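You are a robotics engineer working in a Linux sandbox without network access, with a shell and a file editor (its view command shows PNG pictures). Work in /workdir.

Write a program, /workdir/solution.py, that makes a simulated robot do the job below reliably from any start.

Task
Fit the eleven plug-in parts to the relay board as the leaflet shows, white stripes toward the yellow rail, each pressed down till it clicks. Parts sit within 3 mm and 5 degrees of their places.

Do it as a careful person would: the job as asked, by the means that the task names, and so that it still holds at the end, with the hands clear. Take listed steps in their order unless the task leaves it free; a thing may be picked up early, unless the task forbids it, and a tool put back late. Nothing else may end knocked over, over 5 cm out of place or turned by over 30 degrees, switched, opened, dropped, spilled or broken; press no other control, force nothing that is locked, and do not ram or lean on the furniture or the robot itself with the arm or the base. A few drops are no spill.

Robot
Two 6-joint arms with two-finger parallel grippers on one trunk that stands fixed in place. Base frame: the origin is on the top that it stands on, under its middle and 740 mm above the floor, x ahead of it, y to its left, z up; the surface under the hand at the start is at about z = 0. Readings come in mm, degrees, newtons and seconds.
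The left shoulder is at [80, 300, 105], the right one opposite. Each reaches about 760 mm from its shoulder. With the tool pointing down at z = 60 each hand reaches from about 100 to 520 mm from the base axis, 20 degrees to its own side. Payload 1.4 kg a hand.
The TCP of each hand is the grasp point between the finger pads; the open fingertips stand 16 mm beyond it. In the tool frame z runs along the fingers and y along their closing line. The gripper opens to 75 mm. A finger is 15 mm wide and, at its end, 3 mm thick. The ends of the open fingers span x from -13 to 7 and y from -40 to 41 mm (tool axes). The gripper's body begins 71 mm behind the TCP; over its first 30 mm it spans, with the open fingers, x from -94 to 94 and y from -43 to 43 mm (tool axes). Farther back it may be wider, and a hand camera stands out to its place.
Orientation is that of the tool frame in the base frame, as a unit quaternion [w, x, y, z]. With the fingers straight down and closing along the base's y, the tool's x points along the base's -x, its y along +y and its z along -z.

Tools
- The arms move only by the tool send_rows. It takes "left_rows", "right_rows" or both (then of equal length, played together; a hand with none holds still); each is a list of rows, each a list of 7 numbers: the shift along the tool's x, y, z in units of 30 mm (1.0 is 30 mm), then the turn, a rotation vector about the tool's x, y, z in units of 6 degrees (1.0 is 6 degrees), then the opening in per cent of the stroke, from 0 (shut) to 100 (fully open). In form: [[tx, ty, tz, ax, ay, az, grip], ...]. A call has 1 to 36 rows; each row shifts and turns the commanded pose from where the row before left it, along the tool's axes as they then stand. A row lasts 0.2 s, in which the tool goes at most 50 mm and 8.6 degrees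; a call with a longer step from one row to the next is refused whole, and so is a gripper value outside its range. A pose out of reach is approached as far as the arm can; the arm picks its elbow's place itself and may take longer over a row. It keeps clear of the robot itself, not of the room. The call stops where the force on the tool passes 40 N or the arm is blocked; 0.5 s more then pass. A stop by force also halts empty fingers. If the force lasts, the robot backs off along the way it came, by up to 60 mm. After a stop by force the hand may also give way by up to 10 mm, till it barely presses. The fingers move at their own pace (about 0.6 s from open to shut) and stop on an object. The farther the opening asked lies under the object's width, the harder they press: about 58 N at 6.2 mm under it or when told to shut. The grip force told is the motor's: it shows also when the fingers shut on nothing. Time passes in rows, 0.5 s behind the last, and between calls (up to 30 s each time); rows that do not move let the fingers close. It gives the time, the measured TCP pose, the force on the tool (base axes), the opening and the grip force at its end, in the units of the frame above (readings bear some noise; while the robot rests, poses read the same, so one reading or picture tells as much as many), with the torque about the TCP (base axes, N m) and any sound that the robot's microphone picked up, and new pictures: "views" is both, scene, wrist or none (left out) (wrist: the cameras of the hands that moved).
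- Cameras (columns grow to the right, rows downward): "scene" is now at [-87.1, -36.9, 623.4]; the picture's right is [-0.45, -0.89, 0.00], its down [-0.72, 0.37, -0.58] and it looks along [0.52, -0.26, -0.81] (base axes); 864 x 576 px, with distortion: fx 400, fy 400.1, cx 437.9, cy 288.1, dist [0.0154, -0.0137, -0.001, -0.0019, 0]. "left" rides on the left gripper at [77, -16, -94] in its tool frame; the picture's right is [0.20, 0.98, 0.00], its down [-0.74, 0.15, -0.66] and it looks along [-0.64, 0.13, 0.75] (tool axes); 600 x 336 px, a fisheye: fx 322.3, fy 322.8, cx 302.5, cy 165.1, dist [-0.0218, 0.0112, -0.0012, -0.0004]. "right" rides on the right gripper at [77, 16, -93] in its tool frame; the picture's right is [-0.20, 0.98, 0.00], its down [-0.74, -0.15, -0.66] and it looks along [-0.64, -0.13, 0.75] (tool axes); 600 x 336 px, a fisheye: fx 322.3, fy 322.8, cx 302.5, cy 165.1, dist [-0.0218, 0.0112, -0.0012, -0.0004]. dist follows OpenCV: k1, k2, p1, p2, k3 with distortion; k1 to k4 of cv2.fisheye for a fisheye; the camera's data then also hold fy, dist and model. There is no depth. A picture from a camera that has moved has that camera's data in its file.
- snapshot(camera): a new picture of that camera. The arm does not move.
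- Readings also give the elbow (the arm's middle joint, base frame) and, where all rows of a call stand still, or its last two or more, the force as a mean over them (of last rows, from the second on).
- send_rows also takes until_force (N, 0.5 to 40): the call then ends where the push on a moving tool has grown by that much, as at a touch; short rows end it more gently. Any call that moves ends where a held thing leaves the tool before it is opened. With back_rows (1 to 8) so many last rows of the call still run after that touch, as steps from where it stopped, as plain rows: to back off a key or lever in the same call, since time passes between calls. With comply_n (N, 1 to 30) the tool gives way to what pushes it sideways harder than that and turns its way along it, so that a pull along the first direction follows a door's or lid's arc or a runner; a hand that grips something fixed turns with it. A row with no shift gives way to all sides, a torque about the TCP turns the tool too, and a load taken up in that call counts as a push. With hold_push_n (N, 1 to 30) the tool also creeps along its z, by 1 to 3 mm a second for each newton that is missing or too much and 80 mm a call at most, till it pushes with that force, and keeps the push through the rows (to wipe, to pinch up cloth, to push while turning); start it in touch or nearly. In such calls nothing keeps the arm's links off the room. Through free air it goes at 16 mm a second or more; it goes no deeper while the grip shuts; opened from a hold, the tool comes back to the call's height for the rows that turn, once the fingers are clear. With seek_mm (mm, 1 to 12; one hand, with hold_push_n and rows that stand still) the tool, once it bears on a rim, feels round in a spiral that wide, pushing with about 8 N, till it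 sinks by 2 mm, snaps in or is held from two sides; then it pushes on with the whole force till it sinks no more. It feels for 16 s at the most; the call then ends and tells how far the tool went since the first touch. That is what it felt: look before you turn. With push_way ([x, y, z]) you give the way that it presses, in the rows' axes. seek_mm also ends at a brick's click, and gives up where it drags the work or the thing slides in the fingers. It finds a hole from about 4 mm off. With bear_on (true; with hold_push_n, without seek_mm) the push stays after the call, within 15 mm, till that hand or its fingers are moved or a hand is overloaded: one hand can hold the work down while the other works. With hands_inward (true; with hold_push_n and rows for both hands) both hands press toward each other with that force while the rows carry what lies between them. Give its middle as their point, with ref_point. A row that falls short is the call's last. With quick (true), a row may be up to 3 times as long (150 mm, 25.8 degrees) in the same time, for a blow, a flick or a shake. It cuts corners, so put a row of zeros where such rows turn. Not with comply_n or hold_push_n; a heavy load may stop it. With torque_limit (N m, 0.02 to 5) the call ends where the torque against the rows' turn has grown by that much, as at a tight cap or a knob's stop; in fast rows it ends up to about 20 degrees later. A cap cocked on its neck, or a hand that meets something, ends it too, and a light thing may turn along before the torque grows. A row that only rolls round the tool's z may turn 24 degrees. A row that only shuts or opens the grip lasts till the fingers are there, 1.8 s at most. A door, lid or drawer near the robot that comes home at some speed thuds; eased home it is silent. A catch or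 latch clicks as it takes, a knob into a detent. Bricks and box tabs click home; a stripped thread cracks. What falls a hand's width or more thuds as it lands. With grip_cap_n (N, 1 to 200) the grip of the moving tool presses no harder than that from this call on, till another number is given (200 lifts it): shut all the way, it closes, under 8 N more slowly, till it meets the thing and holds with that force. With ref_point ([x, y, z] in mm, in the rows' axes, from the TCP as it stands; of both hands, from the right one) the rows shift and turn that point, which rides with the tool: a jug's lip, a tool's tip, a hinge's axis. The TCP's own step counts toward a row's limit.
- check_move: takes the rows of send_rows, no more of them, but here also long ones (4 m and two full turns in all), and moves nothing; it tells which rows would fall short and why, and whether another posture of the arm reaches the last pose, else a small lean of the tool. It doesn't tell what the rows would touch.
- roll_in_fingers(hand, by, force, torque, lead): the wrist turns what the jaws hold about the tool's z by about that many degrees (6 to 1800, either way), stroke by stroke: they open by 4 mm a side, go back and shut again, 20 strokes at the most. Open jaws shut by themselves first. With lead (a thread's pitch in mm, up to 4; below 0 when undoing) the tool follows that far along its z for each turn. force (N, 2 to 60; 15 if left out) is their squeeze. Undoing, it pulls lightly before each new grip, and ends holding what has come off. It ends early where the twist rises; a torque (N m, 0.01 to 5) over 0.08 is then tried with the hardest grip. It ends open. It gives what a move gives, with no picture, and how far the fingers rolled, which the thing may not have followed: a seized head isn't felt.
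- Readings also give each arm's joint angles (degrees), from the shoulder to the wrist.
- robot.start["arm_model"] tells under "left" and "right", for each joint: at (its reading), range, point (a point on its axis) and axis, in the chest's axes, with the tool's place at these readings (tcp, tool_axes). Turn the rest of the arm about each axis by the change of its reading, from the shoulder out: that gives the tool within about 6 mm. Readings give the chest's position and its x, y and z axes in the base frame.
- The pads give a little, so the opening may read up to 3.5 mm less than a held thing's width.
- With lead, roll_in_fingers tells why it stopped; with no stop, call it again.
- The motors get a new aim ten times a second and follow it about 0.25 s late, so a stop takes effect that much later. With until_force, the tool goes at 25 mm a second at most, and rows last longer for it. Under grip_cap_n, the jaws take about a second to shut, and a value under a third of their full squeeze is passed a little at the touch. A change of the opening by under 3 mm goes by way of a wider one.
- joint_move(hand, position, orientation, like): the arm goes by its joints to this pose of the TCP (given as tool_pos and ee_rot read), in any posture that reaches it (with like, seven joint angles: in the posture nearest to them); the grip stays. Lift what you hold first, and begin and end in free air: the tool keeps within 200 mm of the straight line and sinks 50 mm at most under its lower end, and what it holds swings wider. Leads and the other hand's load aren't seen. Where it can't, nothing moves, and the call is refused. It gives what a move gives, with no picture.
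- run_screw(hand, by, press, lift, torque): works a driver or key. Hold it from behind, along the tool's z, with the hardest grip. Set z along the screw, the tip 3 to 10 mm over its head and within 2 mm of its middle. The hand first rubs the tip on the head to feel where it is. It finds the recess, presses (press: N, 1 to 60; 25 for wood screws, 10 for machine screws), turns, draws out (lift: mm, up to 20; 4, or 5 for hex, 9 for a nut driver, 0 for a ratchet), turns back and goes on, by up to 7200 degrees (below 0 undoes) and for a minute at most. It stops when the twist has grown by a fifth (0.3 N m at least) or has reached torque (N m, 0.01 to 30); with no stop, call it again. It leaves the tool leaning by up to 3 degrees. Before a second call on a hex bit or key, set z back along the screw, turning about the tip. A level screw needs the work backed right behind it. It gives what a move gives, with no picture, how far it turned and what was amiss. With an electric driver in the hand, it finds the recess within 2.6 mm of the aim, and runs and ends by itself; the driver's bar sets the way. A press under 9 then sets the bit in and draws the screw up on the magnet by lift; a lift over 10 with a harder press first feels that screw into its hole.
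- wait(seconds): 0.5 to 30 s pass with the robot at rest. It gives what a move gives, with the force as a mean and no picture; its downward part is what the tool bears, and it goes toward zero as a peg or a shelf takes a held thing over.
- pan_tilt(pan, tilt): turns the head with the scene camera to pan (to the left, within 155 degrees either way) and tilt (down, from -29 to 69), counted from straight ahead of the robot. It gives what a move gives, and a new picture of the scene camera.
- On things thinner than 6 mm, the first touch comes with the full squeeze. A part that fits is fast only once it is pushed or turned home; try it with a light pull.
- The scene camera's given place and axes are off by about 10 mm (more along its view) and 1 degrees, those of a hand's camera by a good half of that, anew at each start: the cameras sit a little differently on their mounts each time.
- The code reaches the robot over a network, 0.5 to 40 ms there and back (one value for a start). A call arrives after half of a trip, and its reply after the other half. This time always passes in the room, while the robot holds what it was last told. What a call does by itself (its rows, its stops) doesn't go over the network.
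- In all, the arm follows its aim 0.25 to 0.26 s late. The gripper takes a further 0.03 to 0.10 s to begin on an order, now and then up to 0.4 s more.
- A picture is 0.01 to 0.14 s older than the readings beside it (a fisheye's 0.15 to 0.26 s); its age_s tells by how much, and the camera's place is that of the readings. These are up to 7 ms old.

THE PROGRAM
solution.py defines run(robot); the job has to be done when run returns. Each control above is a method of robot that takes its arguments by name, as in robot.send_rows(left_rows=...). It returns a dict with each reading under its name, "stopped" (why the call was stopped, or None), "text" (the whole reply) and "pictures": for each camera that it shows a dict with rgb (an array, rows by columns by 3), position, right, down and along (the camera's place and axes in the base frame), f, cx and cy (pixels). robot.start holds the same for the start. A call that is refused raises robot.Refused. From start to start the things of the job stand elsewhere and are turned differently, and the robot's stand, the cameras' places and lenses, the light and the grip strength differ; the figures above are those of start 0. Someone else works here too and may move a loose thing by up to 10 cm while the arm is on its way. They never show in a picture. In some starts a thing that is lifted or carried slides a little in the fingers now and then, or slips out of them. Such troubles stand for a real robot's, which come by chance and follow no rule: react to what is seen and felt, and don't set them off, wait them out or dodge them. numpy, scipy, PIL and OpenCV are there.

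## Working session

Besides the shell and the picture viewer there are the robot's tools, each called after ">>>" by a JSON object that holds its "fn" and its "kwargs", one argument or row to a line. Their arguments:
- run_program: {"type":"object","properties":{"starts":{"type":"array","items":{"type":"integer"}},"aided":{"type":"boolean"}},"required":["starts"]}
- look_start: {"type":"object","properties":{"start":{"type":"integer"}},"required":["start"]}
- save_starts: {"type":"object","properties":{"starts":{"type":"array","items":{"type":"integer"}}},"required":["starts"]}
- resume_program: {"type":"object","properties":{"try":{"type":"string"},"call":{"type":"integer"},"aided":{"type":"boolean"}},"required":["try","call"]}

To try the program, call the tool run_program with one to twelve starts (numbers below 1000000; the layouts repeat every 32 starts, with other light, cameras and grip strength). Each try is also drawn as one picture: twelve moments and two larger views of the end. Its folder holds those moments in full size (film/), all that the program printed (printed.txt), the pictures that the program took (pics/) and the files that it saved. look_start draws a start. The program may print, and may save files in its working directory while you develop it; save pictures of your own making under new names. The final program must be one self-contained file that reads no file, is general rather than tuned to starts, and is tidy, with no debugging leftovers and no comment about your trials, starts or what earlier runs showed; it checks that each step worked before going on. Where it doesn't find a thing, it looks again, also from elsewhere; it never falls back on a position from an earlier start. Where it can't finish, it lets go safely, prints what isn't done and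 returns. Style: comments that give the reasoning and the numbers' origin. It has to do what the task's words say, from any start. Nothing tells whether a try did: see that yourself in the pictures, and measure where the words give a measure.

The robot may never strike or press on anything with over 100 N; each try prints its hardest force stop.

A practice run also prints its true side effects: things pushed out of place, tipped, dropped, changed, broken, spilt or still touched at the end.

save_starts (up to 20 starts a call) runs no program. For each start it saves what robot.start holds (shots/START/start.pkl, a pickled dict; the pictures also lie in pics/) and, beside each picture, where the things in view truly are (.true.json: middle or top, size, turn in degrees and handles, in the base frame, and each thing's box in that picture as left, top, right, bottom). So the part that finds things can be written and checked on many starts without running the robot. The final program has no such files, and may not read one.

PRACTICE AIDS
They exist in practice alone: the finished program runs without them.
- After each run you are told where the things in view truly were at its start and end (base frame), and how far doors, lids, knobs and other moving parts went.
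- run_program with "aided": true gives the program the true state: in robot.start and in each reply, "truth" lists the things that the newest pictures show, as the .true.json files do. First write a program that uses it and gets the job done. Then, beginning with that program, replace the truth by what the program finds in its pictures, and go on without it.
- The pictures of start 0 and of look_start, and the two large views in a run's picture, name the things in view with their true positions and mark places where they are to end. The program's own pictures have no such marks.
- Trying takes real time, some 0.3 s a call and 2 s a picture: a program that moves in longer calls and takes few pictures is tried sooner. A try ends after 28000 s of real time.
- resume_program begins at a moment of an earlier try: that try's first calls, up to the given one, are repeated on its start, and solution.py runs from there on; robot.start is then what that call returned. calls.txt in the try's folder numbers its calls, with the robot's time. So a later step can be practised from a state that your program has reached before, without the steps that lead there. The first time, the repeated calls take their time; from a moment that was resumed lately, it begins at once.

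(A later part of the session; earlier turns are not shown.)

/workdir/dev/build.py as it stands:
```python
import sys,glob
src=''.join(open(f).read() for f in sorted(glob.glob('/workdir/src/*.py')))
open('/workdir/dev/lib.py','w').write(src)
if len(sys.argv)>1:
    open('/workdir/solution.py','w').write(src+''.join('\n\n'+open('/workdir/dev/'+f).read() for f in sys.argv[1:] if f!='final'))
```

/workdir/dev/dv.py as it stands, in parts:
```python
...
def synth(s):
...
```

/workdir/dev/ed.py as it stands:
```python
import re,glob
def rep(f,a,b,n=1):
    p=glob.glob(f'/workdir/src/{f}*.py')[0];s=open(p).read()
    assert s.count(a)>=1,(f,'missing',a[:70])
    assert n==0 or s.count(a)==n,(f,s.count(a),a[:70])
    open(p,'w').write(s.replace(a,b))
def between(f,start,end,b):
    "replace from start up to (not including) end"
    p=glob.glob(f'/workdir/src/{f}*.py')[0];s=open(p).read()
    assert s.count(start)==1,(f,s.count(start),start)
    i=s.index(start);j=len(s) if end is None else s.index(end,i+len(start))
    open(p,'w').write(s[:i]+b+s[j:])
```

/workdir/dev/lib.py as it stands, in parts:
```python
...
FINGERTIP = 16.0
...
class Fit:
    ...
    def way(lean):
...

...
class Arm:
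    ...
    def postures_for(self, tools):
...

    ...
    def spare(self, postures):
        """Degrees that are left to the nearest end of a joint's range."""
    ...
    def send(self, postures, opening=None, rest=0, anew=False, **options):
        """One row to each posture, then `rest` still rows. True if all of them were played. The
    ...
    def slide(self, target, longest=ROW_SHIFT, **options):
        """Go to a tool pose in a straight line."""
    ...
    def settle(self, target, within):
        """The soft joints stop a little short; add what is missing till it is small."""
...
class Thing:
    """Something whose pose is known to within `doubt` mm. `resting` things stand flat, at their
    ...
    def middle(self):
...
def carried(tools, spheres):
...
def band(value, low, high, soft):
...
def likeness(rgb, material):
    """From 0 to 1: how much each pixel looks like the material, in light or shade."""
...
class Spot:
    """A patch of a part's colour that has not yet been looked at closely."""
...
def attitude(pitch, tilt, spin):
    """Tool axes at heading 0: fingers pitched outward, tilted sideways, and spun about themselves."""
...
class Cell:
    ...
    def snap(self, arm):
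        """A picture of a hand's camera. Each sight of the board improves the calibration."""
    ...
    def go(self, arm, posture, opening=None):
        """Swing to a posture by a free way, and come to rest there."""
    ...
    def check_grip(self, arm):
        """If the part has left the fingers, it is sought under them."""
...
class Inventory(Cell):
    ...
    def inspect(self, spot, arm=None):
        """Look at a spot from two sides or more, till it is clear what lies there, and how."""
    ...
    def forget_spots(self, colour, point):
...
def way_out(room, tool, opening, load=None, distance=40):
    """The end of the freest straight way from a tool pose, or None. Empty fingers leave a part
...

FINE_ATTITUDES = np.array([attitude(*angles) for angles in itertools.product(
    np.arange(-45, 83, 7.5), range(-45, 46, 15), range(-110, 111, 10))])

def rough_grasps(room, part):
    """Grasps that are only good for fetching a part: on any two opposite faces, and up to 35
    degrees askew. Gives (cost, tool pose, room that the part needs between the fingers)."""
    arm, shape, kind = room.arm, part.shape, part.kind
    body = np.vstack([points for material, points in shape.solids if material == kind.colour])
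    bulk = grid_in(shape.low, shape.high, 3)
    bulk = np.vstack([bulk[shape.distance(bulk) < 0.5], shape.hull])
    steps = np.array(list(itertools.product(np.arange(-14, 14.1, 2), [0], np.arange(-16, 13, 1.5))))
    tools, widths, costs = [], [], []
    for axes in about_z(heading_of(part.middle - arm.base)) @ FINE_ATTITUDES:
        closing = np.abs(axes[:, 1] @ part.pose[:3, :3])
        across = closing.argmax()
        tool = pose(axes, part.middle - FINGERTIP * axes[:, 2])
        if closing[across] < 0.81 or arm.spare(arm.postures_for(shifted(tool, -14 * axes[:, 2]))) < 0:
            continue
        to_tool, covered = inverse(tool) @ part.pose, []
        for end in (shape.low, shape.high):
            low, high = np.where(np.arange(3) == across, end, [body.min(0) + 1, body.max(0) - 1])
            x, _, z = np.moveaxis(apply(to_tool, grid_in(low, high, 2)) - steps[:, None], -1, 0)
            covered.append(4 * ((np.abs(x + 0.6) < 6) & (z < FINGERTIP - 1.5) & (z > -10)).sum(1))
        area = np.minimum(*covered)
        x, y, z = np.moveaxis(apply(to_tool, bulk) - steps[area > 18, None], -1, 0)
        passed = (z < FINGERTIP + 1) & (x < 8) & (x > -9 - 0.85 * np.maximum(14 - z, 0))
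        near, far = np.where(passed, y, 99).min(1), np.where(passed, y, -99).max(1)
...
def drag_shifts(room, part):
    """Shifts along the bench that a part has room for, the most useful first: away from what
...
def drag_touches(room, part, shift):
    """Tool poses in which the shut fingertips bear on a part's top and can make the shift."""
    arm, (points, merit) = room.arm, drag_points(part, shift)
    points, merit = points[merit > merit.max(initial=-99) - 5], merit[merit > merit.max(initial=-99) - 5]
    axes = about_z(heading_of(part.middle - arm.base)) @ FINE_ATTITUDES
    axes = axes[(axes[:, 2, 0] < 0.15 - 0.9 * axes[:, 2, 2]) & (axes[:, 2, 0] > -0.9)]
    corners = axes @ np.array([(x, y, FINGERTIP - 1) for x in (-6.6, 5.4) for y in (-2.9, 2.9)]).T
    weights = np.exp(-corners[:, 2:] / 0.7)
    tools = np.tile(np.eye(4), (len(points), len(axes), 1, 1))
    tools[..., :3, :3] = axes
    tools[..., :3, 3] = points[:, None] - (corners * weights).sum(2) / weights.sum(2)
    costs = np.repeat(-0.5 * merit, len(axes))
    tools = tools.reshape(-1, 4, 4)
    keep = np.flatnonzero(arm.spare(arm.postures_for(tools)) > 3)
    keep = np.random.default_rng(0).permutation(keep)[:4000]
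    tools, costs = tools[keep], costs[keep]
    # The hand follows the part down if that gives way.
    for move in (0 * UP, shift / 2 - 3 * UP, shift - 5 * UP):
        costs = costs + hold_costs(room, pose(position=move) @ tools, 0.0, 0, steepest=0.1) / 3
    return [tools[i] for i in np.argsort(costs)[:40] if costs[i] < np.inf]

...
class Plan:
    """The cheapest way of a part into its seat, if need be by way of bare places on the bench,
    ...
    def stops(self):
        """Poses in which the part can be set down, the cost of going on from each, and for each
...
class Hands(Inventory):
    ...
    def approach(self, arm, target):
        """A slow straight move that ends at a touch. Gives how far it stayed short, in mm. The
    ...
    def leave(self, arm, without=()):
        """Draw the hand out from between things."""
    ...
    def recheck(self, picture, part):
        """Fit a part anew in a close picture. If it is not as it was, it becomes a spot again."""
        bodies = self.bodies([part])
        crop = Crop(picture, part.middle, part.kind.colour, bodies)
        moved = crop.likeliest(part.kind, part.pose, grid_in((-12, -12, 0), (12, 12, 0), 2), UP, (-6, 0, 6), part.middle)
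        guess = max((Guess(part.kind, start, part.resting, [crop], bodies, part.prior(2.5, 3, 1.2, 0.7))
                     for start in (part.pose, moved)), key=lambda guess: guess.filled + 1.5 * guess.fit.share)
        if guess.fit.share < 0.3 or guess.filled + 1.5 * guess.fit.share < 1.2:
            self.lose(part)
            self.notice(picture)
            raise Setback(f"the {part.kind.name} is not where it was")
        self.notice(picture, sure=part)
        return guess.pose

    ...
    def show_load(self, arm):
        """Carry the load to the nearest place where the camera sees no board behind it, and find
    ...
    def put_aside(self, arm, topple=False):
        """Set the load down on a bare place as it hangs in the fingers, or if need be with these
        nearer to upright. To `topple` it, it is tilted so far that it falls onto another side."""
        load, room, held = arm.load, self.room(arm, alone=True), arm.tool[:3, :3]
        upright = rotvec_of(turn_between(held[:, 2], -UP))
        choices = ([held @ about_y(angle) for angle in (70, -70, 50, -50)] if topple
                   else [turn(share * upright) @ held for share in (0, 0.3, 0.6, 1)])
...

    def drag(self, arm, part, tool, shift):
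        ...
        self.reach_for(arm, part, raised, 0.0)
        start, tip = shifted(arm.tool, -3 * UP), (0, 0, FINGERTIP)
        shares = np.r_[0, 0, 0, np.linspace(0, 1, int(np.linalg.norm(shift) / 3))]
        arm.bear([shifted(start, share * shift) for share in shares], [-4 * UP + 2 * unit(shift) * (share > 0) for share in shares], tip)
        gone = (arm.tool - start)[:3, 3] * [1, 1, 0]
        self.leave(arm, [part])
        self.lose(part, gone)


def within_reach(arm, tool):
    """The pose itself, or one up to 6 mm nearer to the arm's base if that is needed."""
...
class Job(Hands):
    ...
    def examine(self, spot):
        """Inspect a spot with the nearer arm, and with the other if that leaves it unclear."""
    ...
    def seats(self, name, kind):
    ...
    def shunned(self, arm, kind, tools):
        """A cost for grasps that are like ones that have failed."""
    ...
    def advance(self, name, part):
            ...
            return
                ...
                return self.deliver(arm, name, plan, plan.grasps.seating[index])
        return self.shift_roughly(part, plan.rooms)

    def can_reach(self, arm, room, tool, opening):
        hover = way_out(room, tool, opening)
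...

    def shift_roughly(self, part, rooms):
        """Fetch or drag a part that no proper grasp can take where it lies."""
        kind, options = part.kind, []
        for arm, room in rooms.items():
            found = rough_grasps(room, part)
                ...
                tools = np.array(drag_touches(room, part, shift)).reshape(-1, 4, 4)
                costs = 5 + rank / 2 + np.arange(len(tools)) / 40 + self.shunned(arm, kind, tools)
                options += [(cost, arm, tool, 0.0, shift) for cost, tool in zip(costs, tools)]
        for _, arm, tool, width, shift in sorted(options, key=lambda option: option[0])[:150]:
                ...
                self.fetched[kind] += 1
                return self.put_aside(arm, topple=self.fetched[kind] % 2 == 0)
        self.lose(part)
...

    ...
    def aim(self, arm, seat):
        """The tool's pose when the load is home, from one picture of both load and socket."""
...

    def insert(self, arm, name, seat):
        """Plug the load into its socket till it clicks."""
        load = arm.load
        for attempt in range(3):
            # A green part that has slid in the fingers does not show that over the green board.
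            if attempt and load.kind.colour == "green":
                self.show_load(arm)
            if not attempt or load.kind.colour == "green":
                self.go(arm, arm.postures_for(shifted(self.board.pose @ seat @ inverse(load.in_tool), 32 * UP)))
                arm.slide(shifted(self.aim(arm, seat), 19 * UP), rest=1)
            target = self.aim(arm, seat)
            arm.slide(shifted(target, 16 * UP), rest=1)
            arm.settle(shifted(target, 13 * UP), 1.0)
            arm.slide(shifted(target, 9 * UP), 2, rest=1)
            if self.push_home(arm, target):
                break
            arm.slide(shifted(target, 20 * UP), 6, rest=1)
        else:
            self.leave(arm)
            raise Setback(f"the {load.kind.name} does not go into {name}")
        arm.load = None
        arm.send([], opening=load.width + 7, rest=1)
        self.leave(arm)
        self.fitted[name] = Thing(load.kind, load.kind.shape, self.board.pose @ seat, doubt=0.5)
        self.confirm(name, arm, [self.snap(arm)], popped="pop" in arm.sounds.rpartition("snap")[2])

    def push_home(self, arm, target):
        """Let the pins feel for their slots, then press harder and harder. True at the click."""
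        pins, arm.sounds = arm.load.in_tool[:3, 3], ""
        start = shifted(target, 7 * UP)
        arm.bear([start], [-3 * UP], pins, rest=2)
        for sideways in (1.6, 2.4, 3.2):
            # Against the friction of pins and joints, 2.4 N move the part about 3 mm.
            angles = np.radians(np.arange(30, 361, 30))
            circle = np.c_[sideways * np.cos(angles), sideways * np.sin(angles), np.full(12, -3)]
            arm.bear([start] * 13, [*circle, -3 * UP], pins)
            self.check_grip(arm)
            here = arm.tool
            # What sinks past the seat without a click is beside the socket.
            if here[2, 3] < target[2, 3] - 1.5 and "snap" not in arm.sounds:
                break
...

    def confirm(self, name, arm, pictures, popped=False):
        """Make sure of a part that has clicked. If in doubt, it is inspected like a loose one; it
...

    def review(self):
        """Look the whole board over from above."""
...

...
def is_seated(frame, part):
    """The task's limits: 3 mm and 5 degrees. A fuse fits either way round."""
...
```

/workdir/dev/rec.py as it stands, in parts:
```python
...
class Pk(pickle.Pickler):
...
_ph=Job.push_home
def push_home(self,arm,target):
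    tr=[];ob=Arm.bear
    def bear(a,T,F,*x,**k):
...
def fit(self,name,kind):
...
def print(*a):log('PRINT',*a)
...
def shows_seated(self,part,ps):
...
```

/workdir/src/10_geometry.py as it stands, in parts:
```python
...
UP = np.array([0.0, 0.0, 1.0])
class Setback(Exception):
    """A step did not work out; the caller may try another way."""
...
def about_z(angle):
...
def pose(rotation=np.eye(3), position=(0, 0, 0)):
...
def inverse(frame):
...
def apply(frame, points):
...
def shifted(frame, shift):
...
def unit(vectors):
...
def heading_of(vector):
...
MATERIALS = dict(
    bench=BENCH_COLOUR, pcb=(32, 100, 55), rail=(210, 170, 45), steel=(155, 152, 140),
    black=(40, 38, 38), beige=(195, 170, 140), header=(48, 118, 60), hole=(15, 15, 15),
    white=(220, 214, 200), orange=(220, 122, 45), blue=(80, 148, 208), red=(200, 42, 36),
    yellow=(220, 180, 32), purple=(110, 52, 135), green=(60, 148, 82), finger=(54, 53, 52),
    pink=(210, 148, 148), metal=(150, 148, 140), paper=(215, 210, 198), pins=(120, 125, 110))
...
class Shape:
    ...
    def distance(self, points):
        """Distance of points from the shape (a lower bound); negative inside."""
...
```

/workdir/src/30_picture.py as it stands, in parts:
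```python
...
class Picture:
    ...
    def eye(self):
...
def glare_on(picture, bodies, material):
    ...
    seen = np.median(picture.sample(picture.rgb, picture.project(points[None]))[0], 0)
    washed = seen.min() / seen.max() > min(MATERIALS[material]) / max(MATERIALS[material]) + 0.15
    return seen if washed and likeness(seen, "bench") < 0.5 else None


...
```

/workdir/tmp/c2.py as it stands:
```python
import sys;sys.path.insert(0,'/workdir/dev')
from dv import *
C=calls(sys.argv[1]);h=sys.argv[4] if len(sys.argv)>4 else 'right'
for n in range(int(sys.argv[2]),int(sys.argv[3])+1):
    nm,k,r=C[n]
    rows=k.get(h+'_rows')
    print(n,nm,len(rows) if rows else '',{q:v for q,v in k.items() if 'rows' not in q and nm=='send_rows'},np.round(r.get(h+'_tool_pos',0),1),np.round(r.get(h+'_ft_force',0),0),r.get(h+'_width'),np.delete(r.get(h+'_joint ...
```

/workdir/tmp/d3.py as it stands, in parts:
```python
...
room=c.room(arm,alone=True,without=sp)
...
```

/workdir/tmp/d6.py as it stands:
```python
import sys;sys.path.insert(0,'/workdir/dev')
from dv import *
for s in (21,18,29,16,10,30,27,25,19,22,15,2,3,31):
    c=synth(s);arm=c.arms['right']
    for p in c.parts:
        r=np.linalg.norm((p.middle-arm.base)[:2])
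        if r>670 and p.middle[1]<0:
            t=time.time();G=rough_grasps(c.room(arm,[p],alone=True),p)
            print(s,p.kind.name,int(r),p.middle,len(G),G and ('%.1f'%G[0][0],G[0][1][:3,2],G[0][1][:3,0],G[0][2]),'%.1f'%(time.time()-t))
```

```bash
cd /workdir; cat src/10_geometry.py | head -120; cat src/22_parts.py
```

```text
import collections
import contextlib
import copy
import functools
import heapq
import itertools

import cv2
import numpy as np
from scipy.linalg import block_diag
from scipy.spatial import ConvexHull, KDTree
from scipy.spatial.transform import Rotation

UP = np.array([0.0, 0.0, 1.0])


class Setback(Exception):
    """A step did not work out; the caller may try another way."""


class Stuck(Exception):
    """An arm is stopped at every move; more tries could do harm."""


# ------------------------------------------------------------------------------ poses
# Lengths are in mm. A pose is a 4 x 4 matrix; angles are in degrees unless said otherwise.

def turn(rotvec):
    """Rotation matrix of a rotation vector in radians."""
    return cv2.Rodrigues(np.asarray(rotvec, float))[0]


def rotvec_of(rotation):
    return Rotation.from_matrix(rotation).as_rotvec()


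def angle_of(rotation):
    return np.degrees(np.arccos(np.clip((np.trace(rotation[:3, :3]) - 1) / 2, -1, 1)))


def about_x(angle):
    return turn([np.radians(angle), 0, 0])


def about_y(angle):
    return turn([0, np.radians(angle), 0])


def about_z(angle):
    return turn([0, 0, np.radians(angle)])


def pose(rotation=np.eye(3), position=(0, 0, 0)):
    result = np.eye(4)
    result[:3, :3] = rotation
    result[:3, 3] = position
    return result


def inverse(frame):
    return pose(frame[:3, :3].T, -frame[:3, :3].T @ frame[:3, 3])


def apply(frame, points):
    return np.asarray(points, float) @ frame[:3, :3].T + frame[:3, 3]


def shifted(frame, shift):
    return pose(frame[:3, :3], frame[:3, 3] + shift)


def twisted(frame, twist, pivot):
    """The frame shifted by twist[:3] and turned about the pivot by twist[3:] (radians)."""
    rotation = turn(twist[3:])
    return pose(rotation, pivot - rotation @ pivot + twist[:3]) @ frame


def twist_between(start, end, pivot):
    """The twist for which twisted(start, twist, pivot) is end."""
    motion = end @ inverse(start)
    return np.r_[apply(motion, pivot) - pivot, rotvec_of(motion[:3, :3])]


def unit(vectors):
    vectors = np.asarray(vectors, float)
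    return vectors / (np.linalg.norm(vectors, axis=-1, keepdims=True) + 1e-12)


def heading_of(vector):
    return np.degrees(np.arctan2(vector[1], vector[0]))


def wrapped(angle):
    return (angle + 180) % 360 - 180


def grid_in(low, high, step):
    ticks = [np.linspace(a, b, int(np.ceil((b - a) / step)) + 1) for a, b in zip(low, high)]
    return np.array(list(itertools.product(*ticks)))


def stiffness(shift, angle):
    """Information matrix of a twist, from its standard deviations in mm and degrees."""
    return np.diag(np.r_[np.ones(3) * shift, np.radians(np.ones(3) * angle)] ** -2.0)


# ----------------------------------------------------------------------------- shapes
# Colours of surfaces that face up, in pictures balanced so that the bench has BENCH_COLOUR.

BENCH_COLOUR = np.array([116.0, 134.0, 142.0])
MATERIALS = dict(
    bench=BENCH_COLOUR, pcb=(32, 100, 55), rail=(210, 170, 45), steel=(155, 152, 140),
    black=(40, 38, 38), beige=(195, 170, 140), header=(48, 118, 60), hole=(15, 15, 15),
    white=(220, 214, 200), orange=(220, 122, 45), blue=(80, 148, 208), red=(200, 42, 36),
    yellow=(220, 180, 32), purple=(110, 52, 135), green=(60, 148, 82), finger=(54, 53, 52),
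    pink=(210, 148, 148), metal=(150, 148, 140), paper=(215, 210, 198), pins=(120, 125, 110))
MATERIAL = {name: index for index, name in enumerate(MATERIALS)}
COLOURS = np.array(list(MATERIALS.values()), float)



# Part frame: origin under the middle of the pins' ends, z up, the white stripe toward -y.
# The first solid of each part is its body, whose underside comes to rest in the socket.

def stripe(half, ys, z):
    return box("white", span(0, half), ys, (z - 0.5, z + 0.1))


def relay_solids(colour):
    return ([box(colour, span(0, 10.3), span(0, 13.5), (6.5, 38)), stripe(9.1, (-12.2, -7), 38)]
            + [box("metal", span(x, 2), span(y, 0.4), (0, 9)) for x, y, _ in SLOTS["K"]])


def fuse_solids(colour):
    return ([box(colour, span(0, 14.4), span(0, 3.85), (6.5, 24.8)),
             box(colour, span(0, 15), span(0, 4.7), (24.8, 28))]
            + [box("metal", span(x, 4.1), span(0, 0.4), (0, 9)) for x, _, _ in SLOTS["F"]])


def processor_solids():
    return ([box("purple", span(0, 20), span(0, 12.2), (6.75, 23.4)), stripe(18.1, (-12, -7.4), 23.4),
             box("metal", span(0, 12), (-5.4, 9.5), (22.4, 26))]
            + [box("pins", span(x, half - 0.6), span(y, 0.4), (0, 7)) for x, y, half in SLOTS["U"]])


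def buzzer_solids():
    return ([box("black", span(0, 10.3), span(0, 14), (7, 18.35)), stripe(9.15, (-12.9, -8.1), 18.35),
             cylinder("black", 0, 3.2, 9.86, (17.35, 31), 20)]
            + [box("metal", span(x, 1.3), span(y, 0.4), (0, 7)) for x, y, _ in SLOTS["B"]])


def terminal_solids(ways):
    half = 2.5 * ways
    solids = [box("green", span(0, half), span(0, 7.1), (9.9, 26)), stripe(half - 0.6, (-6.8, -2.55), 26),
              box("green", span(0, half), (-3.4, 5), (0, 9.9)), box("green", span(0, 1.1), (5, 6.75), (0, 9.9))]
    for x in 5 * np.arange(ways) - 2.5 * (ways - 1):
        solids += [box("hole", span(x, 1.5), (-7.2, -6), (12.5, 18.5)),
                   cylinder("pins", x, 2.8, 1.9, (25, 26.1), 6)]
    return solids


def spread_directions(count):
    heights = 1 - (2 * np.arange(count) + 1) / count
    angles = np.arange(count) * np.pi * (3 - 5 ** 0.5)
    rings = np.sqrt(1 - heights ** 2)
    return np.c_[rings * np.cos(angles), rings * np.sin(angles), heights]


def axes_along(direction):
    """Some right-handed axes whose z is the given unit vector."""
    x = unit(np.cross([0.12, 0.99, 0.07], direction))
    return np.array([x, np.cross(direction, x), direction]).T


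SIGHT_LINES = spread_directions(300)


# The ways in which a box can lie flat: on its foot, on its four sides, on its top.
LYING = np.array([np.eye(3), about_x(90), about_x(-90), about_y(90), about_y(-90), about_x(180)])
BOX_TURNS = Rotation.create_group("O").as_matrix()


def turn_between(start, end):
    return Rotation.align_vectors([end], [start])[0].as_matrix()


class Kind:
    """A kind of part. A fuse has no stripe and fits either way round."""

    def __init__(self, name, colour, solids):
        self.name, self.colour, self.shape = name, colour, Shape(solids, 1.5)
        self.striped = any(material == "white" for material, _ in solids)

    def lying(self):
        """LYING for this part, each on the largest face of its hull that is nearly level then."""
        hull = ConvexHull(self.shape.hull)
        a, b, c = hull.points[hull.simplices.T]
        normals, areas = hull.equations[:, :3], np.linalg.norm(np.cross(b - a, c - a), axis=1)
        areas = (normals @ normals.T > 0.9999) @ areas
        return np.array([turn_between(way @ normals[np.argmax(areas * (normals @ way[2] < -0.99))], -UP) @ way
                         for way in LYING])

    def aspects(self):
        """Along each of SIGHT_LINES: 400 evenly spread points that show, taken from the part's
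        middle, their materials, and the area that they cover together (mm2)."""
        shape, distance = self.shape, 170
        spread = (np.arange(1, 801)[:, None] * [0.7548777, 0.5698403]) % 1
        points, materials, areas = [], [], []
        for line in SIGHT_LINES:
            axes, eye = axes_along(line), shape.middle - distance * line
            local = (shape.corners - eye) @ axes
            flat = local[:, :2] / local[:, 2:]
            rays = unit(np.c_[flat.min(0) + spread * np.ptp(flat, axis=0), np.ones(800)]) @ axes.T
            depth, face = shape.cast(eye, rays)
            hits = np.resize(np.flatnonzero(face >= 0), 400)
            points.append(eye + rays[hits] * depth[hits, None] - shape.middle)
            materials.append(shape.material[face[hits]])
            areas.append((face >= 0).mean() * np.ptp(flat, axis=0).prod() * distance ** 2)
        return np.array(points, np.float32), np.array(materials), np.array(areas)


KINDS = {kind.name: kind for kind in (
    Kind("buzzer", "black", buzzer_solids()), Kind("processor module", "purple", processor_solids()),
    *(Kind(f"{colour} fuse", colour, fuse_solids(colour)) for colour in ("red", "yellow")),
    *(Kind(f"{colour} relay", colour, relay_solids(colour)) for colour in ("blue", "orange")),
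    *(Kind(f"{ways}-way terminal block", "green", terminal_solids(ways)) for ways in (3, 4, 6)))}
# The leaflet's steps 2 to 5, in its order (step 1 shows the bare board).
STEPS = [{"BZ1": "buzzer", "U1": "processor module"},
         {"F1": "red fuse", "F2": "yellow fuse"},
         {"K1": "blue relay", "K2": "orange relay", "K3": "orange relay", "K4": "blue relay"},
         {"X1": "3-way terminal block", "X2": "6-way terminal block", "X3": "4-way terminal block"}]
PARTS = {name: kind for step in STEPS for name, kind in step.items()}


def seat_of(name, kind):
    """A part's pose on the board when it is home in the named socket, and the height of the
    socket's rim in the part's frame."""
    x, y, _, _, rim, _ = SOCKETS[name]
    underside = kind.shape.solids[0][1][:, 2].min()
    # A terminal block's plug, which is 0.8 mm off its middle, ends 2 mm over the PCB.
    place = (x, y - 0.8, PCB_TOP + 2) if name[0] == "X" else (x, y, SOCKET_FLOOR - underside)
    return pose(position=place), PCB_TOP + rim - place[2]
```

```bash
cd /workdir; grep -n -B6 -A6 "'pop'" runs/021_start0/log.txt | cut -c1-220; grep -n -B6 -A12 "'pop'" runs/027_start32/log.txt | cut -c1-220; python3 tmp/c2.py 027_start32 608 620 | cut -c1-200
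```

```text
130-  recheck 125 [ 0.1  0.1  0.2 -0.  -0.2  0.2] 1.00/0.70/712 6-way terminal block [ 329.6 -723.5   13.4] yaw -167 tilt 1 | true six-way t [329.0, -723.0, 13.0] -167.0 0
131-  picked 598 right  width 14.1 of 14.2 [-3.   0.  10.9] [-0.3  0.  -1. ]
132-  load 126 True [-0.8  0.1 -0.4 -0.9  0.3  0.2] 0.61/0.40/346 0.62/0.40/345
133-  load 127 True [ 0.1 -0.1 -0.1  0.1 -0.2 -0.3] 0.80/0.33/87 0.68/0.23/73
134-  load 128 True [ 0.1  0.  -0.2  0.1 -0.3 -0.1] 0.83/0.29/89 0.84/0.30/90
135-  push 615 6-way terminal block True 3:5.1 o3:3.8 7:-2.3! end [ 0.1 -2.6 -2.3 -0.8  0.1 -0.1] F [0.8 0.7 4.1] z [-0.   0.3 -1. ]
136:   ! 616 {'heard': 'pop'}
137-inspect 131 green [ 288.1 -287.    39. ] -> None
138-PRINT setback at X2: the 6-way terminal block is not seated in X2
139-look round 134 1 0
140-inspect 146 green [139.1  76.9  12. ] -> 4-way terminal block [129.2  90.2  13.1] yaw -64 tilt 0 | true four-way  [130.0, 91.0, 13.0] -64.0 0
141-PRINT no 6-way terminal block is to be found
142-== X3 call 744 pic 169 t 1366 cpu 250
143-  recheck 170 [ 1.   2.  -0.1  0.1 -0.  -1.1] 1.00/0.73/544 4-way terminal block [130.2  92.2  13. ] yaw -65 tilt 0 | true four-way  [130.0, 91.0, 13.0] -64.0 0
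144-  picked 756 right  width 14.0 of 14.2 [ 1.  -0.  15.4] [ 0.  0. -1.]
145-  load 171 True [ 0.5 -0.1 -0.5  0.6 -0.6 -0.2] 0.62/0.43/312 0.60/0.52/323
146-  load 172 True [ 0.1  0.1 -0.1 -0.3 -0.3 -0.1] 0.92/0.32/98 1.00/0.32/127
147-  load 173 True [ 0.1  0.  -0.  -0.   0.1 -0.1] 0.92/0.34/97 1.00/0.41/124
148-  push 771 4-way terminal block True 3:4.0 o3:2.0 7:-1.3! end [-0.6  2.  -1.3  0.5  0.9  1. ] F [ 0.5 -2.3  4.6] z [-0. -0. -1.]
608 send_rows 2 {} [ 277.9 -275.9   65.9] [-0. -0.  0.] 14.1 [-15.9  -4.5 126.9  63.3  75.2  72. ]   
609 send_rows 2 {} [ 277.1 -276.    64.4] [0. 0. 1.] 14.1 [-16.   -4.6 127.4  62.8  75.2  72. ]   
610 send_rows 2 {} [ 277.  -275.9   64.8] [ 0. -0. -1.] 14.0 [-16.   -4.7 127.4  62.8  75.2  72. ]   
611 send_rows 2 {} [ 276.4 -275.5   65.6] [-0.  0. -0.] 14.0 [-15.9  -4.9 127.4  63.   75.2  72.1]   
612 send_rows 3 {} [ 277.4 -276.2   65.4] [ 0. -1.  1.] 14.0 [-16.   -4.9 127.4  62.8  75.2  72.1]   
613 send_rows 3 {} [ 276.2 -276.9   58.2] [ 0. -0.  2.] 14.0 [-15.9  -4.5 128.5  61.4  75.8  72.1]   
614 send_rows 14 {} [ 276.8 -276.3   56.9] [ 0. -0.  0.] 14.1 [-15.7  -4.1 128.5  61.1  75.7  72.1]   
615 send_rows 2 {} [ 276.8 -277.8   50.8] [1. 1. 4.] 14.1 [-15.8  -3.8 129.5  59.5  76.1  72.2]   snap
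616 send_rows 1 {} [ 276.3 -276.    51.5] [ 0. -0. -0.] 14.1 [-15.7  -3.8 129.5  59.7  75.8  72.2]   pop
617 send_rows 1 {} [ 275.7 -276.9   50.6] [-1. -0.  0.] 20.9 [-15.9  -3.8 129.7  59.5  75.9  71.9]   
618 send_rows 4 {} [ 277.8 -276.4   85.7] [-0. -1. -0.] 20.9 [-15.6  -5.6 123.   68.4  75.9  72.3]   
619 wait  {} [ 277.8 -276.4   85.7] [-0. -1. -1.] 20.9 [-15.6  -5.6 123.   68.4  75.9  72.3]   
620 snapshot  {} 0 0 None [0 0]   
```

```bash
cd /workdir; cat > tmp/ed1.py <<'EOF'
import sys;sys.path.insert(0,'/workdir/dev')
from ed import *
# D
rep('30','''    washed = seen.min() / seen.max() > min(MATERIALS[material]) / max(MATERIALS[material]) + 0.15
    return seen if washed and likeness(seen, "bench") < 0.5 else None''','''    washed = seen.min() / seen.max() > min(MATERIALS[material]) / max(MATERIALS[material]) + 0.15
    # The processor's top is mostly heat sink and stripe, which are pale in any light.
    return seen if washed and material != "purple" and likeness(seen, "bench") < 0.5 else None''')
rep('78','''        if guess.fit.share < 0.3 or guess.filled + 1.5 * guess.fit.share < 1.2:''',
'''        if guess.filled + 1.5 * guess.fit.share < (1.2 if guess.fit.share < 0.3 else 1.05):''')
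# A
between('82','''    def insert(self, arm, name, seat):''','''    def push_home(''','''    def insert(self, arm, name, seat):
        """Plug the load into its socket till it clicks."""
        load = arm.load
        for attempt in range(4):
            # A green part that has slid in the fingers does not show that over the green board.
            if attempt and load.kind.colour == "green":
                self.show_load(arm)
            if not attempt or load.kind.colour == "green":
                self.go(arm, arm.postures_for(shifted(self.board.pose @ seat @ inverse(load.in_tool), 32 * UP)))
                arm.slide(shifted(self.aim(arm, seat), 19 * UP), rest=1)
            target = self.aim(arm, seat)
            arm.slide(shifted(target, 16 * UP), rest=1)
            arm.settle(shifted(target, 13 * UP), 1.0)
            arm.slide(shifted(target, 9 * UP), 2, rest=1)
            if self.push_home(arm, target) and self.let_go(arm):
                break
            arm.slide(shifted(target, 20 * UP), 6, rest=1)
        else:
            self.leave(arm)
            raise Setback(f"the {load.kind.name} does not go into {name}")
        self.fitted[name] = Thing(load.kind, load.kind.shape, self.board.pose @ seat, doubt=0.5)
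        self.confirm(name, arm, [self.snap(arm)])

    def let_go(self, arm):
        """Leave a part that has clicked. A terminal block's catch holds only a few newtons, so the
        fingers open while they still bear on it. If it is heard to spring out, they take it again."""
        load, here = arm.load, arm.tool
        arm.bear([here], [-3 * UP], load.in_tool[:3, 3])
        arm.load, arm.opening = None, load.width + 7
        arm.bear([here], [-2 * UP], load.in_tool[:3, 3])
        self.leave(arm)
        if "pop" not in arm.sounds.rpartition("snap")[2]:
            return True
        self.approach(arm, shifted(here, 1.5 * UP))
        arm.send([], opening=0, rest=1)
        arm.load = load
        self.check_grip(arm)
        return False

''')
between('82','''    def confirm(self, name''','''    def review(''','''    def confirm(self, name, arm, pictures):
        """Make sure of a part that has clicked. If in doubt, it is inspected like a loose one; it
        counts as loose if it is then found elsewhere, or is gone."""
        part = self.fitted[name]
        if pictures and self.shows_seated(part, pictures):
            return
        del self.fitted[name]
        try:
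            found = self.inspect(Spot(part.kind.colour, part.middle, 500), arm)
        except Setback:
            found, self.seen_unclearly = None, True
        # A green part is hard to make out on the green board, so there the click is believed.
        unsure = not found and (self.seen_unclearly or part.kind.colour == "green")
        if not (unsure or found and is_seated(found.pose, part)):
            raise Setback(f"the {part.kind.name} is not seated in {name}")
        self.parts = [other for other in self.parts if other is not found]
        self.forget_spots(part.kind.colour, part.middle)
        self.fitted[name] = part

''')
# C
rep('82','''        return self.shift_roughly(part, plan.rooms)

''','''        hindrance = self.in_the_way(plan, part)
        if isinstance(hindrance, Spot):
            return self.examine(hindrance)
        return self.shift_roughly(hindrance or part)

    def in_the_way(self, plan, part):
        """The loose thing, if any, that keeps the hand from the seat however it holds the part."""
        others = sorted((thing for thing in (*self.parts, *self.spots) if thing is not part),
                        key=lambda thing: np.linalg.norm(thing.middle - plan.seats[0, :3, 3]))
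        for count in range(min(len(others), 5) + 1):
            freer = Plan(self, plan.kind, plan.seats, [part, *others[:count]]) if count else plan
            if (freer.stops[1] < np.inf).any():
                return others[count - 1] if count else None
        return None

''')
rep('82','''    def shift_roughly(self, part, rooms):
        """Fetch or drag a part that no proper grasp can take where it lies."""
        kind, options = part.kind, []
''','''    def shift_roughly(self, part):
        """Fetch or drag a part that no proper grasp can take where it lies, or that is in the way."""
        kind, options = part.kind, []
        rooms = {arm: self.room(arm, [part], alone=True) for arm in self.arms.values()}
''')
rep('82','''                costs = 5 + rank / 2 + np.arange(len(tools)) / 40 + self.shunned(arm, kind, tools)
''','''                # Fingers that lean by more than 45 degrees are apt to skid on a thick part.
                skidding = 5 * (tools[:, 2, 2] > -0.7) * (kind.shape.high - kind.shape.low)[1] / 27
                costs = 6 + rank / 2 + np.arange(len(tools)) / 40 + skidding + self.shunned(arm, kind, tools)
''')
rep('82','''topple=self.fetched[kind] % 2 == 0)''','''topple=self.fetched[kind] % 2 == 0)''')
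rep('78','''(70, -70, 50, -50)]''','''(70, -70, 45, -37)]''')
between('78','''        start, tip = shifted(arm.tool, -3 * UP)''','''        gone = ''','''        start, tip = shifted(arm.tool, -3 * UP), (0, 0, FINGERTIP)
        arm.bear([start] * 3, [-4 * UP] * 3, tip)
        level, length = apply(arm.tool, tip)[2], np.linalg.norm(shift)
        for shares in np.array_split(np.linspace(0, 1, int(length / 3)), round(length / 15)):
            arm.bear([shifted(start, share * shift) for share in shares], [2 * unit(shift) - 4 * UP] * len(shares), tip)
            # Fingertips that sink have skidded off the part.
            if apply(arm.tool, tip)[2] < level - 5:
                break
''')
# B
between('72','''FINE_ATTITUDES = ''','''def rough_grasps''','''FINE_ATTITUDES = np.array([attitude(pitch, tilt, 0) for pitch in np.arange(-45, 83, 2.5) for tilt in np.arange(-45, 46, 7.5)]
                          )[:, None] @ np.array([about_z(spin) for spin in range(-110, 111, 5)])


def attitudes_at(room, point, slack):
    """Tool axes, in a random order, in which the arm can bring its fingertips to within `slack` mm
    of a point while the hand stays off the bench. Far out, that leaves only a narrow band."""
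    arm, axes = room.arm, about_z(heading_of(point - room.arm.base)) @ FINE_ATTITUDES.reshape(-1, 3, 3)
    tools = np.tile(np.eye(4), (len(axes), 1, 1))
    tools[:, :3, :3], tools[:, :3, 3] = axes, point - (FINGERTIP + slack) * axes[..., 2]
    tools = tools[arm.spare(arm.postures_for(tools)) > 2]
    lowest = (carried(tools, room.palm)[..., 2] - room.palm[:, 3]).min(1)
    return np.random.default_rng(0).permutation(tools[lowest > room.PALM_MARGIN - slack, :3, :3])


''')
rep('72','''    for axes in about_z(heading_of(part.middle - arm.base)) @ FINE_ATTITUDES:
        closing = np.abs(axes[:, 1] @ part.pose[:3, :3])
        across = closing.argmax()
        tool = pose(axes, part.middle - FINGERTIP * axes[:, 2])
        if closing[across] < 0.81 or arm.spare(arm.postures_for(shifted(tool, -14 * axes[:, 2]))) < 0:
            continue
''','''    attitudes = attitudes_at(room, part.middle, 12)
    for axes in attitudes[np.abs(attitudes[..., 1] @ part.pose[:3, :3]).max(1) > 0.81][:700]:
        closing = np.abs(axes[:, 1] @ part.pose[:3, :3])
        across = closing.argmax()
        tool = pose(axes, part.middle - FINGERTIP * axes[:, 2])
''')
rep('72','''    axes = about_z(heading_of(part.middle - arm.base)) @ FINE_ATTITUDES
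    axes = axes[(axes[:, 2, 0] < 0.15 - 0.9 * axes[:, 2, 2]) & (axes[:, 2, 0] > -0.9)]
''','''    if not len(points):
        return []
    axes = attitudes_at(room, points.mean(0), 6)
    axes = axes[(axes[:, 2, 0] < 0.15 - 0.9 * axes[:, 2, 2]) & (axes[:, 2, 0] > -0.9)][:1000]
''')
rep('72','''    # The hand follows the part down if that gives way.
    for move in (0 * UP, shift / 2 - 3 * UP, shift - 5 * UP):''','''    # The hand follows the part down if that gives way, a tall one more than a flat one.
    sinking = min(0.2 * points[:, 2].mean(), 5)
    for move in (0 * UP, shift / 2 - 0.6 * sinking * UP, shift - sinking * UP):''')
EOF
python3 tmp/ed1.py && python3 dev/build.py rec.py && export OMP_NUM_THREADS=1 OPENBLAS_NUM_THREADS=1 && python3 tmp/d3.py; python3 tmp/d6.py
```

```text
21 yellow fuse 756 [ 815.   -344.      4.19] 0 [] 3.2
18 processor module 745 [ 805. -292.   13.] 31 ('5.7', array([ 0.83,  0.39, -0.39]), array([ 0.42, -0.91, -0.  ]), np.float64(24.0)) 9.3
18 6-way terminal block 732 [ 783.   -418.     13.05] 0 [] 3.9
29 blue relay 744 [ 798.   -397.     19.05] 0 [] 5.8
16 blue relay 736 [ 780.  -455.    13.5] 52 ('5.0', array([ 0.81, -0.31, -0.5 ]), array([-0.17,  0.69, -0.71]), np.float64(32.0)) 8.2
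10 processor module 733 [ 790. -233.   13.] 4 ('6.7', array([ 0.88,  0.34, -0.33]), array([-0.41,  0.9 , -0.16]), np.float64(24.0)) 9.0
30 yellow fuse 731 [ 786.   -386.      4.19] 0 [] 3.4
27 blue relay 726 [ 780.   -397.     19.05] 300 ('4.2', array([ 0.85, -0.25, -0.46]), array([-0.19,  0.67, -0.72]), np.float64(36.0)) 5.3
25 processor module 718 [ 768. -425.   13.] 1 ('9.3', array([ 0.76,  0.37, -0.53]), array([ 0.43, -0.9 , -0.01]), np.float64(26.0)) 9.5
19 blue relay 716 [ 764.   -434.     19.05] 300 ('4.6', array([ 0.71, -0.53, -0.46]), array([ 0.07,  0.71, -0.7 ]), np.float64(42.0)) 6.4
19 3-way terminal block 682 [ 679.   -587.     13.05] 300 ('2.3', array([ 0.72, -0.33, -0.61]), array([-0.51,  0.33, -0.79]), np.float64(16.0)) 2.7
22 processor module 715 [ 746. -504.   13.] 260 ('3.7', array([ 0.74, -0.36, -0.57]), array([-0.28,  0.6 , -0.75]), np.float64(32.0)) 9.8
15 yellow fuse 711 [ 752.   -464.      4.19] 0 [] 4.9
2 6-way terminal block 707 [ 766.   -350.     13.05] 51 ('5.2', array([ 0.84,  0.07, -0.53]), array([-0.53,  0.29, -0.8 ]), np.float64(22.0)) 4.4
3 blue relay 686 [ 746.   -321.     19.05] 300 ('2.5', array([ 0.76, -0.28, -0.59]), array([-0.36,  0.57, -0.74]), np.float64(30.0)) 7.8
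31 processor module 675 [ 729. -391.   13.] 300 ('3.8', array([ 0.71,  0.03, -0.7 ]), array([-0.6 , -0.49, -0.63]), np.float64(32.0)) 10.4Traceback (most recent call last):
  File "/workdir/tmp/d3.py", line 4, in <module>
    c=load_state('027_53/state246.pkl' if os.path.exists('runs/027_start53/state246.pkl') else sys.argv[1])[0];arm=c.arms['right']
                                                                                               ~~~~~~~~^^^
IndexError: list index out of range
```

```bash
cd /workdir; export OMP_NUM_THREADS=1 OPENBLAS_NUM_THREADS=1; ls runs/027_start53/*.pkl | head -30; cat > tmp/d7.py <<'EOF'
import sys;sys.path.insert(0,'/workdir/dev')
from dv import *
for s,nm in ((29,'blue relay'),(25,'processor module'),(18,'6-way terminal block'),(21,'yellow fuse'),(30,'yellow fuse'),(15,'yellow fuse'),(10,'processor module')):
    c=synth(s);arm=c.arms['right']
    for p in c.parts:
        r=np.linalg.norm((p.middle-arm.base)[:2])
        if r>670 and p.middle[1]<0 and p.kind.name==nm:
            room=c.room(arm,[p],alone=True)
            A=attitudes_at(room,p.middle,12);cl=np.abs(A[...,1]@p.pose[:3,:3])
            print(s,nm,int(r),'yaw',heading_of(p.pose[:,0]),len(A),(cl.max(1)>.81).sum(),np.bincount(cl.argmax(1)[cl.max(1)>.81]),[np.round(b.distance(p.middle)) for b in room.blocks if b.distance(p.middle)<110])
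            t=time.time();S=drag_shifts(room,p)
            for sh in S[:12:3]:
                D=drag_touches(room,p,sh);print('    ',sh,len(D),D and (apply(D[0],(0,0,16))-p.middle,D[0][:3,2],D[0][:3,0]),sum(way_out(room,t,0) is not None for t in D[:10]))
            print('   t',time.time()-t)
EOF
python3 tmp/d7.py
```

```text
runs/027_start53/calls.pkl
runs/027_start53/notes.pkl
runs/027_start53/state115.pkl
runs/027_start53/state173.pkl
runs/027_start53/state233.pkl
runs/027_start53/state239.pkl
runs/027_start53/state245.pkl
runs/027_start53/state254.pkl
runs/027_start53/state260.pkl
runs/027_start53/state266.pkl
runs/027_start53/state272.pkl
runs/027_start53/state281.pkl
runs/027_start53/state287.pkl
runs/027_start53/state293.pkl
runs/027_start53/state299.pkl
runs/027_start53/state305.pkl
runs/027_start53/state311.pkl
runs/027_start53/state320.pkl
runs/027_start53/state326.pkl
runs/027_start53/state332.pkl
runs/027_start53/state338.pkl
runs/027_start53/state344.pkl
runs/027_start53/state35.pkl
runs/027_start53/state350.pkl
runs/027_start53/state356.pkl
runs/027_start53/state362.pkl
runs/027_start53/state402.pkl
runs/027_start53/state460.pkl
runs/027_start53/state500.pkl
runs/027_start53/state540.pkl
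29 blue relay 744 yaw 25.000000000000004 1416 1107 [   2    1 1104] [np.float64(54.0), np.float64(19.0)]
     [-45.96  45.96   0.  ] 40 (array([ 10.98, -10.66,  22.35]), array([ 0.89, -0.25, -0.38]), array([ 0.18,  0.96, -0.21])) 10
     [-45.96 -45.96   0.  ] 40 (array([ 1.97,  9.5 , 21.15]), array([ 0.88,  0.14, -0.45]), array([ 0.14, -0.99, -0.04])) 10
     [-21.21  21.21   0.  ] 40 (array([ 10.98, -10.66,  22.35]), array([ 0.89, -0.25, -0.38]), array([ 0.18,  0.96, -0.21])) 10
     [-31.82 -31.82   0.  ] 40 (array([ 1.48,  5.71, 21.15]), array([ 0.82, -0.37, -0.45]), array([ 0.39,  0.92, -0.04])) 10
   t 6.590777158737183
25 processor module 718 yaw -156.0 2031 1232 [  37   40 1155] [np.float64(37.0), np.float64(13.0)]
     [-45.96 -45.96   0.  ] 40 (array([12.1 , 14.22, 12.89]), array([ 0.82,  0.13, -0.55]), array([ 0.05, -0.99, -0.15])) 10
     [-56.29 -32.5    0.  ] 40 (array([14.33,  5.89, 12.25]), array([ 0.82,  0.13, -0.55]), array([ 0.15, -0.99, -0.  ])) 10
     [-38.97 -22.5    0.  ] 40 (array([14.33,  5.89, 12.25]), array([ 0.82,  0.13, -0.55]), array([ 0.15, -0.99, -0.  ])) 10
     [-28.98  -7.76   0.  ] 40 (array([16.37,  6.3 , 12.49]), array([ 0.85, -0.01, -0.53]), array([-0.06, -1.  , -0.07])) 10
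   t 5.911636114120483
18 6-way terminal block 732 yaw -6.000000000000001 1520 1039 [   0   15 1024] [np.float64(44.0), np.float64(106.0), np.float64(13.0)]
     [-30.   0.   0.] 40 (array([11.86,  6.04, 15.52]), array([ 0.87,  0.12, -0.48]), array([ 0.07, -0.99, -0.13])) 10
     [-56.29 -32.5    0.  ] 40 (array([11.41,  1.3 , 15.2 ]), array([ 0.85, -0.27, -0.46]), array([ 0.27,  0.96, -0.06])) 10
     [-32.5   56.29   0.  ] 40 (array([ 10.87, -10.68,  16.85]), array([ 0.8 , -0.39, -0.45]), array([ 0.25,  0.9 , -0.35])) 10
     [-16.82  62.79   0.  ] 40 (array([10.68,  2.24, 16.08]), array([ 0.89, -0.01, -0.46]), array([-0.12, -0.97, -0.21])) 10
   t 6.046076536178589
21 yellow fuse 756 yaw -99.0 490 441 [  0 441] [np.float64(55.0), np.float64(55.0), np.float64(87.0), np.float64(4.0)]
     [-65.   0.   0.] 7 (array([ -3.94, -10.57,   7.59]), array([ 0.87, -0.18, -0.46]), array([ 0.05,  0.96, -0.29])) 7
     [-45.   0.   0.] 16 (array([-4.27,  0.8 ,  7.11]), array([ 0.85,  0.21, -0.48]), array([ 0.12, -0.97, -0.2 ])) 10
     [-62.79 -16.82   0.  ] 21 (array([-4.27,  0.8 ,  7.11]), array([ 0.85,  0.21, -0.48]), array([ 0.12, -0.97, -0.2 ])) 10
     [-31.82 -31.82   0.  ] 35 (array([-4.27,  8.77,  7.17]), array([ 0.85,  0.21, -0.48]), array([ 0.13, -0.97, -0.2 ])) 10
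   t 5.127133846282959
30 yellow fuse 731 yaw 119.99999999999999 1153 632 [  1 613  18] [np.float64(42.0), np.float64(4.0)]
     [-45.96  45.96   0.  ] 40 (array([ 5.24, -7.4 ,  5.99]), array([ 0.76, -0.35, -0.55]), array([ 0.37,  0.93, -0.08])) 10
     [-56.29  32.5    0.  ] 40 (array([ 6.47, -4.32,  5.73]), array([ 0.82,  0.04, -0.57]), array([ 0.04, -1.  , -0.  ])) 10
     [-32.5  -56.29   0.  ] 40 (array([4.09, 8.69, 6.98]), array([ 0.84,  0.17, -0.52]), array([ 0.06, -0.98, -0.21])) 10
     [-15.    25.98   0.  ] 40 (array([ 3.25, -7.4 ,  5.9 ]), array([ 0.76, -0.35, -0.55]), array([ 0.37,  0.92, -0.08])) 10
   t 5.627626180648804
15 yellow fuse 711 yaw -88.0 1782 1039 [ 42 997] [np.float64(54.0), np.float64(4.0)]
     [-56.29 -32.5    0.  ] 40 (array([6.24, 6.03, 6.02]), array([ 0.75, -0.18, -0.64]), array([0.33, 0.93, 0.13])) 10
     [-28.98  -7.76   0.  ] 40 (array([2.62, 1.99, 5.54]), array([ 0.77, -0.18, -0.61]), array([ 0.23,  0.97, -0.  ])) 10
     [-25.98 -15.     0.  ] 40 (array([6.24, 6.03, 6.02]), array([ 0.75, -0.18, -0.64]), array([0.33, 0.93, 0.13])) 10
     [-32.5  -56.29   0.  ] 40 (array([3.63, 5.54, 5.59]), array([ 0.71, -0.3 , -0.64]), array([0.43, 0.9 , 0.05])) 10
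   t 5.870216608047485
10 processor module 733 yaw -108.0 1503 1058 [  40    0 1018] [np.float64(31.0), np.float64(33.0), np.float64(13.0)]
     [-56.29 -32.5    0.  ] 40 (array([10.12, 12.17, 15.54]), array([ 0.76,  0.46, -0.46]), array([ 0.46, -0.88, -0.12])) 10
     [-31.82 -31.82   0.  ] 40 (array([13.1 ,  6.71, 14.63]), array([ 0.93,  0.23, -0.3 ]), array([-0.33,  0.87, -0.37])) 10
     [-15.   -25.98   0.  ] 40 (array([ 9.02,  7.9 , 13.73]), array([ 0.9 ,  0.09, -0.42]), array([-0.21,  0.95, -0.23])) 10
     [-11.65 -43.47   0.  ] 40 (array([ 2.98, 10.1 , 13.18]), array([ 0.88,  0.09, -0.46]), array([-0.18,  0.97, -0.15])) 10
   t 6.977614164352417
```

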